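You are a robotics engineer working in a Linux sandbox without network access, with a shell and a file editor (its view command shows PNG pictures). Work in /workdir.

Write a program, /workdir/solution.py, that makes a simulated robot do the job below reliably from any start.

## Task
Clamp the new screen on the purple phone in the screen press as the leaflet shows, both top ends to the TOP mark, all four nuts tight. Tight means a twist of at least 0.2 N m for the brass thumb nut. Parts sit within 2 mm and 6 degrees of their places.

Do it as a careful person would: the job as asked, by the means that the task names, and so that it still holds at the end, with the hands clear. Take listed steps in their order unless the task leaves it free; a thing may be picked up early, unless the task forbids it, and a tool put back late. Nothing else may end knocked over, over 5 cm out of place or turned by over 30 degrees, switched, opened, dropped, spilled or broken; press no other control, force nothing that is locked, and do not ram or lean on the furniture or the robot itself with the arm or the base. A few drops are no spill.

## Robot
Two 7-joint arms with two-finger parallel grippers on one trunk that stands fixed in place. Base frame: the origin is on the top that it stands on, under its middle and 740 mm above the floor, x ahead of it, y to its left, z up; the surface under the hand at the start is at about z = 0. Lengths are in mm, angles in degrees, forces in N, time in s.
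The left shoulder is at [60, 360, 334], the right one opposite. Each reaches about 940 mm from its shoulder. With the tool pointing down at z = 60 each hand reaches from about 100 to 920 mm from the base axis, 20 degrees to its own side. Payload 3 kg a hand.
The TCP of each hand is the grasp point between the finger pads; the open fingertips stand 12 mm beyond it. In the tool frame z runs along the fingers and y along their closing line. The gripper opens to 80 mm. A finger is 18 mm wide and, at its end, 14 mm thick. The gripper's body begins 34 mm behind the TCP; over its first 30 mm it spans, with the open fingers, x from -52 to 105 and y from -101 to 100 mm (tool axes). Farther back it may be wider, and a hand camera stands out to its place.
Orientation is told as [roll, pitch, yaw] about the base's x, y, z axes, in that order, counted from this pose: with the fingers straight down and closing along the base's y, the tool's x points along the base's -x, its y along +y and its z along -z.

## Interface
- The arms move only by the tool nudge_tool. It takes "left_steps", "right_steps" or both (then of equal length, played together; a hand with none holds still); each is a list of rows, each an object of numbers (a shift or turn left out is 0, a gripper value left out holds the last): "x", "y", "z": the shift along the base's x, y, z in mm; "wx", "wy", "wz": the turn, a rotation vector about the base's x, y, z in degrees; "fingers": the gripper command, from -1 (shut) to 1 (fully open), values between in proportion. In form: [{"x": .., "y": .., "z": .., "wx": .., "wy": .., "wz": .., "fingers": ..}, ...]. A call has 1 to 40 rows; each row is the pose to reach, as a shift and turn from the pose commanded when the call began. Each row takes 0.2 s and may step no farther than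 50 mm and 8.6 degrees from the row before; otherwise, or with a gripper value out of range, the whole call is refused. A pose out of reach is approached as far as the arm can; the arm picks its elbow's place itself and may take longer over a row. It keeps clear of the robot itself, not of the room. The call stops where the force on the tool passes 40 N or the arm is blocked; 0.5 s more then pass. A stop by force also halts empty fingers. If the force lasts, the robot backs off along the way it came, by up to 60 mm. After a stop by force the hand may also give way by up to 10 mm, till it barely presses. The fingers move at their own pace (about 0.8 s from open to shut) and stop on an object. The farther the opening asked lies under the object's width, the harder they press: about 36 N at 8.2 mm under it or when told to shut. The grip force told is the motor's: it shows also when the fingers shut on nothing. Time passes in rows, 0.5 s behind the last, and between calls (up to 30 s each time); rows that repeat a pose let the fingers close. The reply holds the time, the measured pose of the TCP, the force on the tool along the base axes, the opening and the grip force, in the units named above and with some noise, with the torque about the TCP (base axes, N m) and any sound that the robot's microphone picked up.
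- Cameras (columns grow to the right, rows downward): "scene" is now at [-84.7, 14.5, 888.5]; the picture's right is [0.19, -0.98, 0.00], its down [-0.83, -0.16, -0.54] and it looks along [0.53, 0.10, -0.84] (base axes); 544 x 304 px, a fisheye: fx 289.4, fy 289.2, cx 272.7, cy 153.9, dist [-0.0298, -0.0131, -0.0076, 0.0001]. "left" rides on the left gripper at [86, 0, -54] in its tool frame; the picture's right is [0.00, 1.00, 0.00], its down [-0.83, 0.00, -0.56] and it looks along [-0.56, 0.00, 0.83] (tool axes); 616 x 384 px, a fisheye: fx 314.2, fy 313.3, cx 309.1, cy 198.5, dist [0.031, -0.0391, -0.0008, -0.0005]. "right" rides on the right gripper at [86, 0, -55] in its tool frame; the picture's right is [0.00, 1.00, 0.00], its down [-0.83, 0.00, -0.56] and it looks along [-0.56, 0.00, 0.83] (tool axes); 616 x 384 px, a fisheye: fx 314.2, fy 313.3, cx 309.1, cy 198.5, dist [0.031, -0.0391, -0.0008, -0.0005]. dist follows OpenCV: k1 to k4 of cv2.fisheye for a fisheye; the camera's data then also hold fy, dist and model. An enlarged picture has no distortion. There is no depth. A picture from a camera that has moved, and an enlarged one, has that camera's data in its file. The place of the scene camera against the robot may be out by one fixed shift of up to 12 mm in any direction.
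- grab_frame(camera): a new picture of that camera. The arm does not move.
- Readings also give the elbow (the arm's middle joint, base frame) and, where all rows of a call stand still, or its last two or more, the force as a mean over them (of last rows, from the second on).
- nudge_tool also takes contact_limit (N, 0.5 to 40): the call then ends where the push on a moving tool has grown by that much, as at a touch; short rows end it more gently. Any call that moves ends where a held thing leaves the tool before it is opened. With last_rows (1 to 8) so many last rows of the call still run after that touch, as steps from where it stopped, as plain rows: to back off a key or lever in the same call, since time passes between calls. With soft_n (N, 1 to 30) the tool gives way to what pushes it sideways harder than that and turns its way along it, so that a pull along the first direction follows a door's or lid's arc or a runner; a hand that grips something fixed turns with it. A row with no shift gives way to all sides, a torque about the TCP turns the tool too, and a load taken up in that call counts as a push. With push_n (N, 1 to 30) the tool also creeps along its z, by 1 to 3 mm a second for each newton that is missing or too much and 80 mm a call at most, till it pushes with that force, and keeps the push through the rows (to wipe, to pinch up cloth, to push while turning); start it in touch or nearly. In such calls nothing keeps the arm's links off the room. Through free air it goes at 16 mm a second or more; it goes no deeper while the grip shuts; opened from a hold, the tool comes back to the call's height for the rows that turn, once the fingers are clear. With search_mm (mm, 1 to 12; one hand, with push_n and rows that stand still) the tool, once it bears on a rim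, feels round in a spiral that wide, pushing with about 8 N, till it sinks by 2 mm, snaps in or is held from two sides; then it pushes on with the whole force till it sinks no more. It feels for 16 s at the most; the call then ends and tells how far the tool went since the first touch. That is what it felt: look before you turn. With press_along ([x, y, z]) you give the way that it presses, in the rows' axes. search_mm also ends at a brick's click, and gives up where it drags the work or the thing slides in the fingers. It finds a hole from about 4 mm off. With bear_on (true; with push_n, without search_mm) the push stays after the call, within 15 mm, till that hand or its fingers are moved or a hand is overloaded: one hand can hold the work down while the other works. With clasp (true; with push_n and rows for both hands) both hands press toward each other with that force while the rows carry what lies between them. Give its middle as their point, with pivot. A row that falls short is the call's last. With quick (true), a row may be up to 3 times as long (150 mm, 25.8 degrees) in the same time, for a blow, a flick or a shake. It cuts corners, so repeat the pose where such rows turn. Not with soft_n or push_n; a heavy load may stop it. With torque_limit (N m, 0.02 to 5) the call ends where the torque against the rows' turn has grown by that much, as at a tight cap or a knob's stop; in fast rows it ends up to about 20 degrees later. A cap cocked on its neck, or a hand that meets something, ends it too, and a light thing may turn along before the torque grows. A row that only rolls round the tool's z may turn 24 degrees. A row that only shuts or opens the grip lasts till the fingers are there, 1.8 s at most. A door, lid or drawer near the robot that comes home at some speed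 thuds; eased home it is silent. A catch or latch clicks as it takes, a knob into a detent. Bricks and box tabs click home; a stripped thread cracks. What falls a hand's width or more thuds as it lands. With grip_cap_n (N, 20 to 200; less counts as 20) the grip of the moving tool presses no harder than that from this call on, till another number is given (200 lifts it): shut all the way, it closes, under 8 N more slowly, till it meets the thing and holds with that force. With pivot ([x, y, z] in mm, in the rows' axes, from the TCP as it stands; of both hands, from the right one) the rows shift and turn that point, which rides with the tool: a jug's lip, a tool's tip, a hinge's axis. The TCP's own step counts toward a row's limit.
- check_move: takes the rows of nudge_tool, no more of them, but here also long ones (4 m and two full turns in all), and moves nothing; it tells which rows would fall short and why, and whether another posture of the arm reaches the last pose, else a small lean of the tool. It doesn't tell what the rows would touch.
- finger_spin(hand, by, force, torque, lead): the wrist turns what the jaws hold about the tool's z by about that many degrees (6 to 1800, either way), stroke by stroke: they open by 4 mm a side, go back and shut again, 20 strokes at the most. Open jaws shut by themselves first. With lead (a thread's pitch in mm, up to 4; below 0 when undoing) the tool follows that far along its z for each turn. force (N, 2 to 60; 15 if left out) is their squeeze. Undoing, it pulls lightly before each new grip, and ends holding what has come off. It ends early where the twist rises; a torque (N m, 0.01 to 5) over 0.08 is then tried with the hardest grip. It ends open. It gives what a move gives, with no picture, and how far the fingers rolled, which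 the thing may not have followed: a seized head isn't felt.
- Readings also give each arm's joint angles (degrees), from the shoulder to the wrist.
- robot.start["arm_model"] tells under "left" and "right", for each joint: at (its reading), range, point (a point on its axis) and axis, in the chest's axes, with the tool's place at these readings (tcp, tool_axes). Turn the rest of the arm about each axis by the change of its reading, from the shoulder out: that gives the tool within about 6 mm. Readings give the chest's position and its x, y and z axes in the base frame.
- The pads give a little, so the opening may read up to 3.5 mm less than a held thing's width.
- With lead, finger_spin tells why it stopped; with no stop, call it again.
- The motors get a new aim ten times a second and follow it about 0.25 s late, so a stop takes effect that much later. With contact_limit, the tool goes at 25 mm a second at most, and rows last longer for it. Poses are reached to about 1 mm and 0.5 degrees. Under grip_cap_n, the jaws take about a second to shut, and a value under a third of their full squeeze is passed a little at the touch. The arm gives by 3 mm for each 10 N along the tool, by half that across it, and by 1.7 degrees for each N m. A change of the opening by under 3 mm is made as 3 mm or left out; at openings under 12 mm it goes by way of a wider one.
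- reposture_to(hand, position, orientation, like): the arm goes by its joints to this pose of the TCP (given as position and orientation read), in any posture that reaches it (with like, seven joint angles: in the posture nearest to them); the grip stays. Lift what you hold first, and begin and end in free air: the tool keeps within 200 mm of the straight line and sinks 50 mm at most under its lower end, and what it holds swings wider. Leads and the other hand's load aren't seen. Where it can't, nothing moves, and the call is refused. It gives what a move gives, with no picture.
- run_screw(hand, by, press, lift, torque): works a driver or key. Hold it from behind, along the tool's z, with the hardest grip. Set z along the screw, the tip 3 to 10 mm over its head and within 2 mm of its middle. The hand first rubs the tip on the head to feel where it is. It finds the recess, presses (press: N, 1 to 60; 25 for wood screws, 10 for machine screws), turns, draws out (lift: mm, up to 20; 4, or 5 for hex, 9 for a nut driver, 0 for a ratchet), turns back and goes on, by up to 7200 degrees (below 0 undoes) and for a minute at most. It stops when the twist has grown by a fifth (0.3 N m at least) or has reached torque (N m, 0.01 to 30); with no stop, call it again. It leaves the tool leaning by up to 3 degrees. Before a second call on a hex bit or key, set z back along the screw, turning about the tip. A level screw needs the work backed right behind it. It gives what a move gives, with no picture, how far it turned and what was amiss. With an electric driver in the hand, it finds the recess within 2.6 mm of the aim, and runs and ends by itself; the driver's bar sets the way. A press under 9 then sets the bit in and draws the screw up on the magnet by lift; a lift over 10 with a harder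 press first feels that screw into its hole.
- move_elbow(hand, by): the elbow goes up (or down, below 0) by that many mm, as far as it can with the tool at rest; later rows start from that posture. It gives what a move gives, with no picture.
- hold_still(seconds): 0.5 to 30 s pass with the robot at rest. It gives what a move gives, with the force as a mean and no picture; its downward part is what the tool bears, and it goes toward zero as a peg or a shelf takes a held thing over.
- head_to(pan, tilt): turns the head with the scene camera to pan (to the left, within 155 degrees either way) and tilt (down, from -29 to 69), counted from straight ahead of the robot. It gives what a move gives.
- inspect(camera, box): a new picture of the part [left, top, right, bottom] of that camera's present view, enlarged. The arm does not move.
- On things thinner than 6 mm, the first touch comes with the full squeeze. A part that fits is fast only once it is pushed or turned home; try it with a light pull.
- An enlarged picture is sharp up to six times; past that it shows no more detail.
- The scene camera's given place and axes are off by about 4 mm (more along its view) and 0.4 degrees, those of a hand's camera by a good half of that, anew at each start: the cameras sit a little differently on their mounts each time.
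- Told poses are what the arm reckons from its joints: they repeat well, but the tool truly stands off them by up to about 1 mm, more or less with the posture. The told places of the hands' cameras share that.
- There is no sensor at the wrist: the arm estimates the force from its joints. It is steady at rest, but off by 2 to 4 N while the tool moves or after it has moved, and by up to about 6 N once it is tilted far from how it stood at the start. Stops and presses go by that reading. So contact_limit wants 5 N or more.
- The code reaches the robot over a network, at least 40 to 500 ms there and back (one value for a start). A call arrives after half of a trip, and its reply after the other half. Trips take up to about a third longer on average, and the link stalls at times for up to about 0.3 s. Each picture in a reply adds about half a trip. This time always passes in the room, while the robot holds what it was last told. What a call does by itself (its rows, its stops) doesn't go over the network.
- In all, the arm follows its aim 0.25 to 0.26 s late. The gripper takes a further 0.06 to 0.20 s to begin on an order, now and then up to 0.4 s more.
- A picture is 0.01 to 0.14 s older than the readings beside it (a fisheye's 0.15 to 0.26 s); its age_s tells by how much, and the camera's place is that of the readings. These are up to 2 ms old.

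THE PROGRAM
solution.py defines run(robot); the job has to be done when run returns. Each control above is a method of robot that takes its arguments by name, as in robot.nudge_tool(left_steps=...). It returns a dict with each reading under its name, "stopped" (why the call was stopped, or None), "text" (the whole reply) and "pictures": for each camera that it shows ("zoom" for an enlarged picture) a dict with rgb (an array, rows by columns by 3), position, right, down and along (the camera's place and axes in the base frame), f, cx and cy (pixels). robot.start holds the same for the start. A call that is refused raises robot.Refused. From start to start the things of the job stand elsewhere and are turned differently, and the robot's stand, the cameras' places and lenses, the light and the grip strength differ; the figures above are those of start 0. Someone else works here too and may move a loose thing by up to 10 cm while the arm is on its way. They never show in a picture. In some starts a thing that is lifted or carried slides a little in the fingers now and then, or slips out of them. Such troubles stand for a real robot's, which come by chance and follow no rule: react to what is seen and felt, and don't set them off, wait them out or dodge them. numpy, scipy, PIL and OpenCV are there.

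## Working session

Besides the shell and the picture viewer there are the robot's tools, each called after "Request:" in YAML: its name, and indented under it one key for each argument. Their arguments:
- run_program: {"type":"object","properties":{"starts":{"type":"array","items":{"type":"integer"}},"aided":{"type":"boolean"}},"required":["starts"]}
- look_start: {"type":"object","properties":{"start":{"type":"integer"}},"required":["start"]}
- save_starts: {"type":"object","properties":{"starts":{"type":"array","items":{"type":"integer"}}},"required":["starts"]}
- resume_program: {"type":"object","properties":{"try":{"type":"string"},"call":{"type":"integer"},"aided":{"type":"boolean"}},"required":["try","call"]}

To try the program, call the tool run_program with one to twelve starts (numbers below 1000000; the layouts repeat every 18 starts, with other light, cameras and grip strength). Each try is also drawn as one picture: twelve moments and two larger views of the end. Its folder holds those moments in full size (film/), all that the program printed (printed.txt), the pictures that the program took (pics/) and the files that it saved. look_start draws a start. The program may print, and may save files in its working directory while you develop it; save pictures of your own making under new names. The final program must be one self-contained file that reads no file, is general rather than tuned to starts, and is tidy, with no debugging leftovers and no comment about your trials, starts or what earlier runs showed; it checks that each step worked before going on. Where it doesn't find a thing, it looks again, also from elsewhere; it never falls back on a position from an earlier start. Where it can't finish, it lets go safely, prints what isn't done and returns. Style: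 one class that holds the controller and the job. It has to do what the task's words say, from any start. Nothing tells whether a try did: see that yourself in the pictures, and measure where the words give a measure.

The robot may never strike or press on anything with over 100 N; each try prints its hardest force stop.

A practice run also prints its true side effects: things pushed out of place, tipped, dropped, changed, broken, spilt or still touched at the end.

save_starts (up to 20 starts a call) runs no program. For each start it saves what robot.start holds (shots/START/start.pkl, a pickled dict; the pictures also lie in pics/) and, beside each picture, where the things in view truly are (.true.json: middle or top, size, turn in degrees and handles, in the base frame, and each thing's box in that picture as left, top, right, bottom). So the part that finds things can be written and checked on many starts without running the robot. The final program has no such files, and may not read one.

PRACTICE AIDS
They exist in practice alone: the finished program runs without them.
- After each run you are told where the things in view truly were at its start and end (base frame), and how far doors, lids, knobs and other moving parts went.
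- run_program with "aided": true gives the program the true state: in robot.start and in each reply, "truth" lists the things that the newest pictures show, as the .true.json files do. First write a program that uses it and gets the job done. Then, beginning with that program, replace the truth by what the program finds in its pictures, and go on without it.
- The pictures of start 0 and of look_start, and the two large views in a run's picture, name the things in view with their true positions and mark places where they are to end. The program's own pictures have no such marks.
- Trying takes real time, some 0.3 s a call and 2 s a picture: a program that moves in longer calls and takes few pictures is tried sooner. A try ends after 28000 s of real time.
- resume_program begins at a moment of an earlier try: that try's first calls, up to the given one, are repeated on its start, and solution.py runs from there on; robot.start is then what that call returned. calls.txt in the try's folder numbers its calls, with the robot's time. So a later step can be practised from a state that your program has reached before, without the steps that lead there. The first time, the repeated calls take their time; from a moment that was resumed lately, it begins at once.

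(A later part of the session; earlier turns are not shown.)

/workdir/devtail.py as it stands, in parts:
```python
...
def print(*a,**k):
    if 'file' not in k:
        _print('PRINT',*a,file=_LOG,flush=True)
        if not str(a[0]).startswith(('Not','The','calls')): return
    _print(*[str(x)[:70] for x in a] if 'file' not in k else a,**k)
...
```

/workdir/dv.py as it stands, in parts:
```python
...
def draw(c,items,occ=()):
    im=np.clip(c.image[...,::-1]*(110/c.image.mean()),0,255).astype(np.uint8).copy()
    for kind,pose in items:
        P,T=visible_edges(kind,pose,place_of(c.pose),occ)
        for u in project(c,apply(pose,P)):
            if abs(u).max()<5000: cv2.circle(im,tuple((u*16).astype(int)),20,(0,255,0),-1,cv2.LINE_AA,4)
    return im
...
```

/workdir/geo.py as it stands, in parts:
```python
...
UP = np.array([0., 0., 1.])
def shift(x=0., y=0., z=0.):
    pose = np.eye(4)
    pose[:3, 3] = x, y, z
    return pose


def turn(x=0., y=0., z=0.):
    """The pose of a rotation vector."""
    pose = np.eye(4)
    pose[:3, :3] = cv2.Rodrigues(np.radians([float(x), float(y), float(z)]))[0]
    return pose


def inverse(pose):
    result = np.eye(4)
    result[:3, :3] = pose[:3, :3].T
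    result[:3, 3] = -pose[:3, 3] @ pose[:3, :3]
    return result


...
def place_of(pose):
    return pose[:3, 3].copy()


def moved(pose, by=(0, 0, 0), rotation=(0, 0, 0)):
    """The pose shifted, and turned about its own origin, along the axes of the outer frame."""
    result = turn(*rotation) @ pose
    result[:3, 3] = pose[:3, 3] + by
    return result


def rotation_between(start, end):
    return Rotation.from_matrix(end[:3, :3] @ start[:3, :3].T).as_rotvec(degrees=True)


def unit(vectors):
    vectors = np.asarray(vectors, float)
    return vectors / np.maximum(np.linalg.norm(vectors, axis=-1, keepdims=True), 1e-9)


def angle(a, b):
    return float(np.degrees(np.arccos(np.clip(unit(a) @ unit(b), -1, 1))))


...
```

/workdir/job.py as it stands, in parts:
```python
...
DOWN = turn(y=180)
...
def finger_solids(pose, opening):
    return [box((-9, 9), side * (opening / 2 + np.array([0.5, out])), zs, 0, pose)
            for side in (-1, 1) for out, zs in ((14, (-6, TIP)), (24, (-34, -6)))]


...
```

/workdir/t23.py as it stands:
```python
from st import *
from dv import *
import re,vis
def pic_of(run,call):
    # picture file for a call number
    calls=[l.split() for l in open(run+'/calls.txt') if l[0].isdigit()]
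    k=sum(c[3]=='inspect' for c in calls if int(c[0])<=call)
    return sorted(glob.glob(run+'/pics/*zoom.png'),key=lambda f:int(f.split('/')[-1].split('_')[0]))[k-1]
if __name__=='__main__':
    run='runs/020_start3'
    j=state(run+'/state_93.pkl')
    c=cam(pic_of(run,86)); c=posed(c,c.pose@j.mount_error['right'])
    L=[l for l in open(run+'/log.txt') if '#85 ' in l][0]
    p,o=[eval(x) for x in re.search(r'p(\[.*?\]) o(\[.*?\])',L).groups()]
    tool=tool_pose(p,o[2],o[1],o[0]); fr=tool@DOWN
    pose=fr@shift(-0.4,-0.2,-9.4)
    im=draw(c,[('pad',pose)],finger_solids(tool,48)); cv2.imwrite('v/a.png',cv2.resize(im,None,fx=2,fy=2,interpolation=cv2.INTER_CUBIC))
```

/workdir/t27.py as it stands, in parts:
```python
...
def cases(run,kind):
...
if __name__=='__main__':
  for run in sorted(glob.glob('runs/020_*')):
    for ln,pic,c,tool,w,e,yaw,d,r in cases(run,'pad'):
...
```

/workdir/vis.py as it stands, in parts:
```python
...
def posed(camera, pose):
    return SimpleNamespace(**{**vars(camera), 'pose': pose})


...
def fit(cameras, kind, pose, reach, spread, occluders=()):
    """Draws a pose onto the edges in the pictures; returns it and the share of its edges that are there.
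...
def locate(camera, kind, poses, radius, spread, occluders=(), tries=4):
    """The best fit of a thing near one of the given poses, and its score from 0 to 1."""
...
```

```bash
cd /workdir && cat > t28.py <<'E'
from t27 import *
ims=[]
for run,want in (('start1',(444,537,569)),('start9',(446,478,509)),('start3',(482,)),('start2',(566,)),('start11',(435,))):
    for ln,pic,c,tool,w,e,yaw,d,r in cases('runs/020_'+run,'washer'):
        if ln in want:
            fr=tool@DOWN; c=posed(c,inverse(fr)@c.pose); exp=shift(*e)
            im=cv2.resize(draw(c,[('washer',exp@turn(y=-np.degrees(np.arcsin(-tool[2,0]))*0))],finger_solids(DOWN,w)),(400,400)); cv2.putText(im,'%s %d w%.1f'%(run,ln,w),(5,20),0,.6,(0,0,255),2); ims.append(im)
cv2.imwrite('v/a.png',np.vstack([np.hstack(ims[i:i+3]) for i in range(0,9,3)]))
E
python t28.py; sed -n 432,462p runs/020_start9/log.txt | cut -c1-180;  sed -n 430,460p runs/020_start1/log.txt | cut -c1-180
```

```text
PLAN True washer direct left cost 0.96 pick [ 267.52 -375.16   21.3 ] yaw -169.2 lean [-0.  0.] put [260.55 -27.2   58.3 ] yaw -179.7 lean [-0.  0.]
   #297 t418 nudge_tool l  p[267.6, -374.7, 49.3] o[0.2, 0.0, -169.1] F[1.8, -1.0, 0.2] w27.5 g0 el[199, 73, 403] q7=-83 q4=64
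   #298 inspect {'camera': 'left', 'box': [233, 169, 393, 329]}
  fit sight_again washer 0.60 d[-0.05 -0.96  0.71] r[-0.  0.  0.]
  fit sight_again washer 0.96 d[ 0.04 -0.03  0.06] r[-0.    0.01 -0.  ]
   #299 t422 nudge_tool l {'contact_limit': 8} p[267.5, -376.5, 21.1] o[0.2, 0.0, -169.1] F[0.4, -1.7, 3.5] w27.5 g0 el[197, 67, 382] q7=-83 q4=62
FELT d[ 0.45 -0.13 -0.2 ] r[-0.2  -0.04  0.06]
   #300 t423 nudge_tool l {'grip_cap_n': 200} p[267.5, -376.5, 21.1] o[0.2, 0.0, -169.1] F[0.5, -1.7, 3.6] w18.0 g28 el[197, 67, 382] q7=-83 q4=62
   #301 t425 nudge_tool l  p[267.3, -376.6, 58.9] o[-0.1, 0.2, -169.1] F[1.3, 0.1, 0.7] w18.0 g28 el[205, 75, 401] q7=-81 q4=63
   #302 out of reach [260.27 -28.19  82.6 ] yaw -179.7 lean [-0.2 -0. ] left hand would fall short: row 2 (row 2: the arm would meet the other arm; short by 36.0 mm and 0.0 degrees
   #304 t430 nudge_tool l  p[260.2, -28.2, 82.5] o[0.3, 0.1, -179.9] F[2.4, -1.4, 0.4] w18.0 g28 el[194, 268, 617] q7=-94 q4=148
   #305 inspect {'camera': 'left', 'box': [120, 0, 504, 384]}
   #306 inspect {'camera': 'left', 'box': [224, 207, 401, 384]}
  fit sight_in_hand washer 0.50 d[ 2.48  0.43 -0.78] r[ 0.01  0.06 -0.  ]
INHAND washer d[0.62 1.34 1.4 ] r[ 0.54 -6.22  0.02] now [ 1.04  1.1  -8.2 ] yaw -149.9 tilt 6.2
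  fit sight_press press 0.81 d[0.48 0.28 0.2 ] r[ 0.08 -0.02 -0.02]
PRESS d[0.48 0.28 0.2 ] r[ 0.08 -0.02 -0.02]
   #307 t432 nudge_tool l  p[260.4, -26.8, 73.5] o[-0.5, 6.2, -179.8] F[0.7, -0.5, 0.9] w18.0 g28 el[187, 254, 616] q7=-81 q4=147
   #308 t435 nudge_tool l {'contact_limit': 8} p[260.2, -27.3, 60.5] o[-0.4, 6.2, -179.8] F[2.5, -0.6, 2.5] w18.0 g28 el[197, 247, 608] q7=-77 q4=146 STOP stopped in row 10 (left h
FELT d[-0.27 -0.61  1.57] r[-0.02  0.03  0.  ]
   #309 t437 nudge_tool l  p[260.2, -27.3, 60.4] o[-0.4, 6.2, -179.8] F[2.6, -0.7, 1.5] w27.0 g0 el[197, 247, 608] q7=-77 q4=146
   #310 t439 nudge_tool l  p[257.6, -26.9, 94.6] o[-0.5, 6.2, -179.8] F[2.8, -1.1, 0.0] w27.0 g0 el[167, 265, 628] q7=-86 q4=149
   #312 t440 nudge_tool l  p[259.7, -28.3, 133.4] o[0.2, 0.3, -179.8] F[3.3, -0.8, -1.3] w80.0 g0 el[134, 286, 643] q7=-108 q4=150
   #313 inspect {'camera': 'left', 'box': [214, 90, 407, 283]}
  fit <genexpr> washer 0.92 d[0.61 0.35 0.48] r[ 0.11 -0.2  -0.  ]
SEAT washer d[ 0.71 -0.    0.48] r[-0.01 -0.23 -0.  ]
===== install ['washer', array([ 38., -52.])] call 313
   #315 t445 nudge_tool l  p[320.5, -292.4, 109.6] o[0.0, -0.1, -179.8] F[1.1, -0.5, 0.9] w80.0 g0 el[250, 143, 487] q7=-93 q4=88
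   #316 t446 nudge_tool l  p[329.1, -330.4, 106.0] o[0.1, -0.1, -179.8] F[0.7, 0.0, 1.0] w80.0 g0 el[243, 117, 452] q7=-95 q4=75
   #317 inspect {'camera': 'left', 'box': [201, 66, 422, 286]}
STOCK 0.3s 
     washer [ 278.4  -331.12   11.5 ] yaw 46.1 tilt 0.0 1.05 TRUE [278.0, -330.0, 12.0] yaw -90.0 tilt 0
PLAN True washer direct left cost 0.68 pick [ 278.4  -331.12   21.3 ] yaw 166.1 lean [0. 0.] put [ 314.9  -103.21   58.3 ] yaw -179.9 lean [-0.  0.]
   #298 t454 nudge_tool l  p[278.1, -331.3, 49.1] o[-0.2, -0.1, 166.2] F[0.2, -0.8, 2.1] w27.5 g0 el[244, 107, 428] q7=-101 q4=78
   #299 inspect {'camera': 'left', 'box': [231, 165, 392, 326]}
  fit sight_again washer 0.95 d[0.25 0.06 0.48] r[0. 0. 0.]
  fit sight_again washer 0.97 d[ 0.01 -0.02  0.03] r[ 0.    0.01 -0.  ]
   #300 t458 nudge_tool l {'contact_limit': 8} p[278.5, -331.5, 20.8] o[0.2, -0.1, 166.2] F[1.6, -0.8, 0.2] w27.5 g0 el[245, 102, 412] q7=-101 q4=77
FELT d[ 0.12 -0.36 -0.5 ] r[-0.17  0.14  0.07]
   #301 t459 nudge_tool l {'grip_cap_n': 200} p[278.6, -331.5, 21.0] o[0.2, -0.1, 166.2] F[1.7, -0.5, 0.2] w17.8 g32 el[245, 102, 412] q7=-101 q4=77
   #302 t461 nudge_tool l  p[278.6, -331.1, 59.0] o[0.2, -0.1, 166.2] F[0.0, -0.7, 1.7] w17.8 g32 el[244, 110, 435] q7=-101 q4=79
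   #304 t464 nudge_tool l  p[315.8, -103.9, 82.6] o[0.3, -0.1, -179.8] F[1.9, 0.5, 1.2] w17.8 g32 el[251, 248, 574] q7=-92 q4=129
   #305 inspect {'camera': 'left', 'box': [120, 0, 504, 384]}
   #306 inspect {'camera': 'left', 'box': [224, 206, 401, 384]}
  fit sight_in_hand washer 0.30 d[ 0.68  0.27 -0.34] r[ 0.02 -0.02 -0.  ]
INHAND washer d[ 5.6   1.59 -2.15] r[ 0.44 -0.   -0.  ] now [  5.88   1.26 -11.65] yaw -120.1 tilt 0.3
  fit sight_press press 0.75 d[-0.04 -0.22  0.07] r[0.05 0.02 0.  ]
PRESS d[-0.04 -0.22  0.07] r[0.05 0.02 0.  ]
   #307 t466 nudge_tool l  p[320.9, -103.1, 77.0] o[-0.2, -0.1, -179.8] F[0.4, 0.4, 0.1] w17.8 g32 el[255, 246, 570] q7=-92 q4=128
   #308 t468 nudge_tool l {'contact_limit': 8} p[321.5, -102.7, 69.7] o[-0.2, -0.1, -179.7] F[0.7, -0.7, 2.1] w17.8 g32 el[258, 244, 566] q7=-92 q4=128 STOP stopped in row 7 (left 
FELT d[ 0.2   0.09 11.02] r[-0.09 -0.01  0.01]
   #309 t477 nudge_tool l {'push_n': 8, 'search_mm': 3, 'press_along': [0, 0, -1]} p[314.9, -102.8, 59.8] o[-0.8, 0.2, 179.4] F[4.3, 0.8, 1.5] w17.6 g32 el[260, 237, 561] q7=-90 q4
      TEXT ['the left tool went since the first touch: [-6.6, -0.3, -9.6]']
   #310 t479 nudge_tool l  p[314.8, -102.8, 59.7] o[-0.8, 0.2, 179.4] F[3.8, 0.5, 0.0] w27.5 g0 el[260, 237, 561] q7=-90 q4=128
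   #311 t481 nudge_tool l  p[314.8, -103.4, 94.8] o[-0.8, 0.2, 179.4] F[-2.4, -0.4, 0.5] w27.5 g0 el[244, 251, 581] q7=-94 q4=129
   #313 t482 nudge_tool l  p[316.1, -104.1, 133.7] o[0.2, -0.1, 179.9] F[1.7, 1.0, -1.3] w79.5 g0 el[225, 267, 600] q7=-98 q4=130
   #314 inspect {'camera': 'left', 'box': [214, 88, 406, 281]}
  fit <genexpr> washer 0.95 d[-0.82 -0.16  0.17] r[-0.2  0.2  0. ]
SEAT washer d[-0.55  0.63  0.17] r[0.08 0.27 0.  ]
===== install ['washer', array([-38., -52.])] call 314
   #316 t487 nudge_tool l  p[278.9, -376.4, 106.3] o[0.1, -0.1, 179.9] F[1.3, 0.0, 1.6] w79.5 g0 el[215, 85, 419] q7=-92 q4=63
   #317 inspect {'camera': 'left', 'box': [200, 64, 420, 285]}
```

View /workdir/v/a.png

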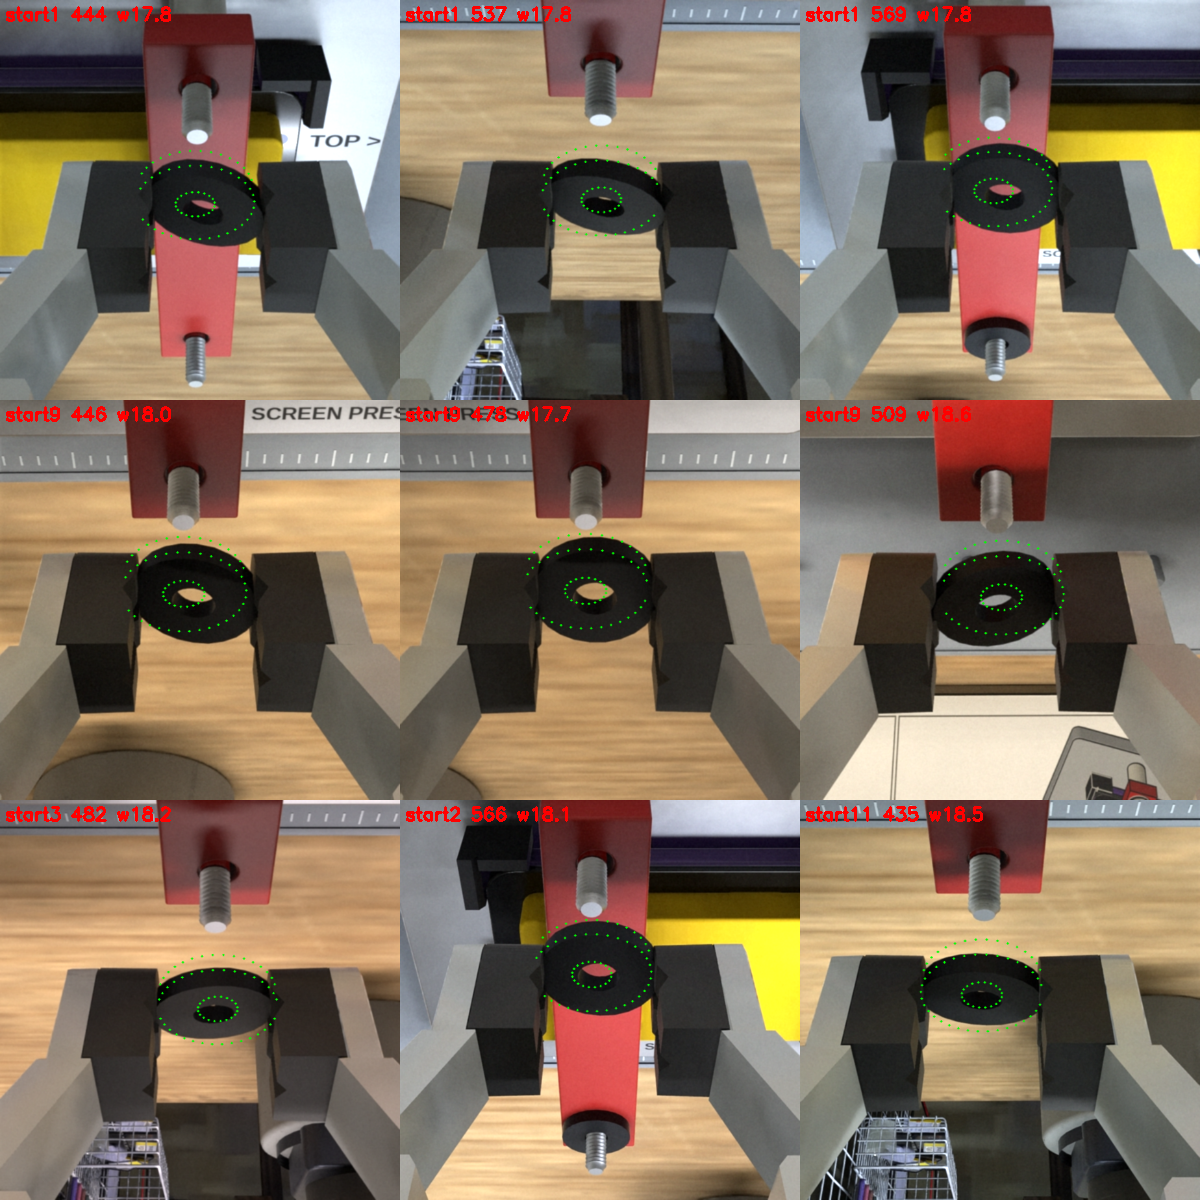

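```bash
cd /workdir && cat > t29.py <<'E'
from t27 import *
for run in sorted(glob.glob('runs/020_*')):
    for ln,pic,c,tool,w,e,yaw,d,r in cases(run,'washer'):
        fr=tool@DOWN; c=posed(c,inverse(fr)@c.pose); fing=finger_solids(DOWN,w)
        exp=shift(*e)@turn(y=angle(tool[:3,2],-UP)*np.sign(tool[2,0])*(1 if len(sys.argv)>1 else -1))
        t=time.process_time()
        p,s=fit([c],'washer',exp,2,(4,2,3,.2,.4,1),fing)
        poses=[moved(exp,UP*z,(roll,pitch,0)) for z in (0,-3,3) for pitch in (0,-4,4,-9,9,-16,16) for roll in (0,-8,8)]
        q,b=locate(c,'washer',poses,12,(4,2,3,6,6,1),fing)
        sight=unit(place_of(q)-place_of(c.pose)); k=(exp[0,3]-q[0,3])/sight[0]; q2=moved(q,sight*np.clip(k,-2.5,2.5))
        print(run[9:],ln,w,'L%.0f'%angle(tool[:3,2],-UP),'old',d,r[:2],'%.2f'%s,' new',place_of(q2)-e,rotation_between(exp,q)[:2],'%.2f k%.1f %.1fs'%(b,k,time.process_time()-t))
E
python t29.py
```

```text
start0 404 18.7 L0 old [-0.   -0.16  0.26] [-0.06 -0.1 ] 0.79  new [-0.   -0.18  0.21] [-2.69 -1.08] 0.87 k-1.4 0.1s
start0 436 18.7 L0 old [-0.    0.05 -0.02] [ 0.01 -0.05] 0.90  new [ 0.    0.09 -0.04] [ 0.07 -0.47] 0.89 k-1.0 0.1s
start0 471 18.5 L0 old [-0.   -0.12  0.55] [-0.01 -0.07] 0.85  new [ 0.   -0.11  0.52] [ 0.03 -1.07] 0.84 k-1.4 0.1s
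start0 560 17.6 L0 old [ 0.23 -0.6   1.68] [ 0.06 -0.89] 0.50  new [ 0.   -0.09  1.96] [ 3.78 -0.02] 0.86 k-0.0 0.1s
start1 444 17.8 L0 old [ 5.6   1.59 -2.15] [ 0.44 -0.  ] 0.28  new [0.   1.67 1.53] [11.98  2.57] 0.90 k-0.6 0.1s
start1 506 18.7 L12 old [ 0.   -0.05  1.31] [0.03 0.02] 0.56  new [0.   1.04 1.4 ] [ 6.85 -0.08] 0.97 k-0.5 0.1s
start1 537 17.8 L12 old [ 4.74  0.3  -2.18] [ 0.72 -4.34] 0.48  new [0.   0.68 1.22] [10.35 -1.62] 0.91 k0.7 0.1s
start1 569 17.8 L1 old [0.   1.94 1.29] [ 1.96 -0.55] 0.69  new [0.   2.   1.26] [ 4.05 -0.07] 0.92 k-1.3 0.1s
start11 404 18.2 L0 old [-0.   -0.28  0.31] [ 0.05 -0.  ] 0.80  new [-0.   -0.1   0.37] [2.35 0.31] 0.87 k0.3 0.1s
start11 435 18.5 L12 old [-0.   -0.08  0.85] [ 2.26 -0.13] 0.80  new [ 0.   -0.02  0.83] [2.74 0.13] 0.94 k-0.5 0.1s
start11 467 18.9 L0 old [ 0.   -0.06  0.87] [ 0.05 -0.  ] 0.76  new [0.   0.15 0.91] [ 3.19 -0.47] 0.89 k-0.7 0.1s
start11 498 18.2 L0 old [0.   0.48 0.22] [ 0.05 -0.  ] 0.82  new [-0.    0.71  0.27] [ 2.23 -0.16] 0.88 k-0.9 0.1s
start13 483 18.2 L0 old [ 0.   -0.08  0.69] [-0.04 -0.1 ] 0.67  new [-0.   -0.44  0.83] [-4.9  -1.73] 0.87 k-1.6 0.1s
start13 514 18.8 L0 old [ 0.   -0.04 -0.21] [-0.09 -0.14] 0.83  new [-0.   -0.03 -0.23] [-0.94 -1.58] 0.89 k-1.2 0.1s
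start13 548 18.4 L0 old [ 0.   -0.42  0.6 ] [ 0.02 -0.04] 0.77  new [-0.   -0.23  0.66] [ 2.06 -1.8 ] 0.83 k-2.3 0.1s
start13 578 18.6 L0 old [ 0.   -0.17  0.6 ] [-0.03 -0.08] 0.67  new [ 0.   -0.53  0.72] [-5.92 -0.09] 0.91 k-0.1 0.1s
start15 403 18.9 L0 old [-0.    0.24  0.99] [0.02 0.01] 0.64  new [0.   0.71 1.19] [ 6.94 -0.01] 0.90 k0.5 0.1s
start15 437 18.6 L0 old [0.   0.49 1.37] [ 0.05 -0.01] 0.62  new [0.   1.02 1.6 ] [ 7.55 -0.19] 0.92 k0.1 0.1s
start15 469 18.2 L0 old [ 0.   -0.32  1.1 ] [-0.01 -0.06] 0.58  new [0.   0.36 1.19] [8.93 0.65] 0.91 k0.8 0.1s
start15 501 17.9 L1 old [0.   0.99 0.57] [1.45 0.34] 0.68  new [0.   1.22 0.62] [4.5 1.6] 0.92 k1.0 0.1s
start2 466 18.8 L0 old [-0.    0.49  1.49] [ 0.02 -0.02] 0.57  new [0.   1.06 1.77] [ 8.65 -0.32] 0.88 k0.5 0.1s
start2 498 17.8 L12 old [ 0.   -0.69  1.36] [0.01 0.  ] 0.51  new [0.   1.25 2.08] [11.54 -3.32] 0.89 k-0.5 0.1s
start2 535 18.8 L0 old [-0.    0.29  0.57] [0.05 0.  ] 0.76  new [-0.    0.55  0.7 ] [ 4.44 -0.4 ] 0.95 k-0.1 0.1s
start2 566 18.1 L0 old [-0.    1.02  0.55] [ 1.46 -1.78] 0.74  new [0.   1.21 0.54] [ 3.05 -0.93] 0.90 k0.5 0.1s
start3 451 18.6 L18 old [-0.   -0.21  0.41] [-0.13 -0.01] 0.89  new [ 0.   -0.41  0.37] [-2.07  0.09] 0.94 k0.1 0.1s
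start3 482 18.2 L12 old [ 0.   -0.7   0.81] [-2.63 -0.86] 0.72  new [ 0.   -0.72  0.8 ] [-3.13 -0.98] 0.94 k0.1 0.1s
start3 514 18.9 L0 old [-0.   -0.46  1.5 ] [-2.27 -0.07] 0.72  new [ 0.   -0.53  1.5 ] [-3.42 -0.2 ] 0.92 k-0.8 0.1s
start3 544 18.6 L0 old [ 0.   -0.46  1.31] [-1.6  -1.12] 0.69  new [ 0.   -0.64  1.29] [-5.01 -0.52] 0.92 k-0.2 0.1s
start7 438 18.2 L0 old [-0.   -0.59  0.45] [-0.03  0.  ] 0.67  new [ 0.   -0.98  0.61] [-5.86 -0.18] 0.91 k0.1 0.1s
start7 470 18.2 L0 old [ 0.   -0.2   0.85] [-0.02 -0.  ] 0.61  new [ 0.   -0.68  1.01] [-7.67 -0.89] 0.88 k-0.9 0.1s
start7 501 17.5 L0 old [-0.   -1.26  0.48] [ 0.02 -0.02] 0.49  new [ 0.   -0.88  0.32] [10.58 -0.27] 0.86 k0.6 0.1s
start7 532 18.6 L0 old [-0.    0.47  1.06] [ 0.01 -0.03] 0.55  new [0.   1.29 1.26] [ 8.05 -0.38] 0.91 k-1.0 0.1s
start9 398 18.8 L0 old [0.75 0.22 0.67] [ 0.01 -0.02] 0.49  new [0.   2.13 1.84] [13.09 -0.11] 0.90 k0.0 0.1s
start9 446 18.0 L0 old [0.62 1.34 1.4 ] [ 0.54 -6.22] 0.51  new [0.   1.85 1.76] [ 8.75 -1.57] 0.90 k-0.1 0.1s
start9 478 17.7 L0 old [-0.    1.52  1.58] [ 0.85 -7.19] 0.65  new [0.   1.46 1.58] [ 1.65 -6.09] 0.91 k0.2 0.1s
start9 509 18.6 L0 old [ 0.72 -0.51  1.81] [-0.05 -6.56] 0.45  new [ 0.   -0.99  2.07] [-8.08 -0.14] 0.87 k-1.2 0.1s
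```

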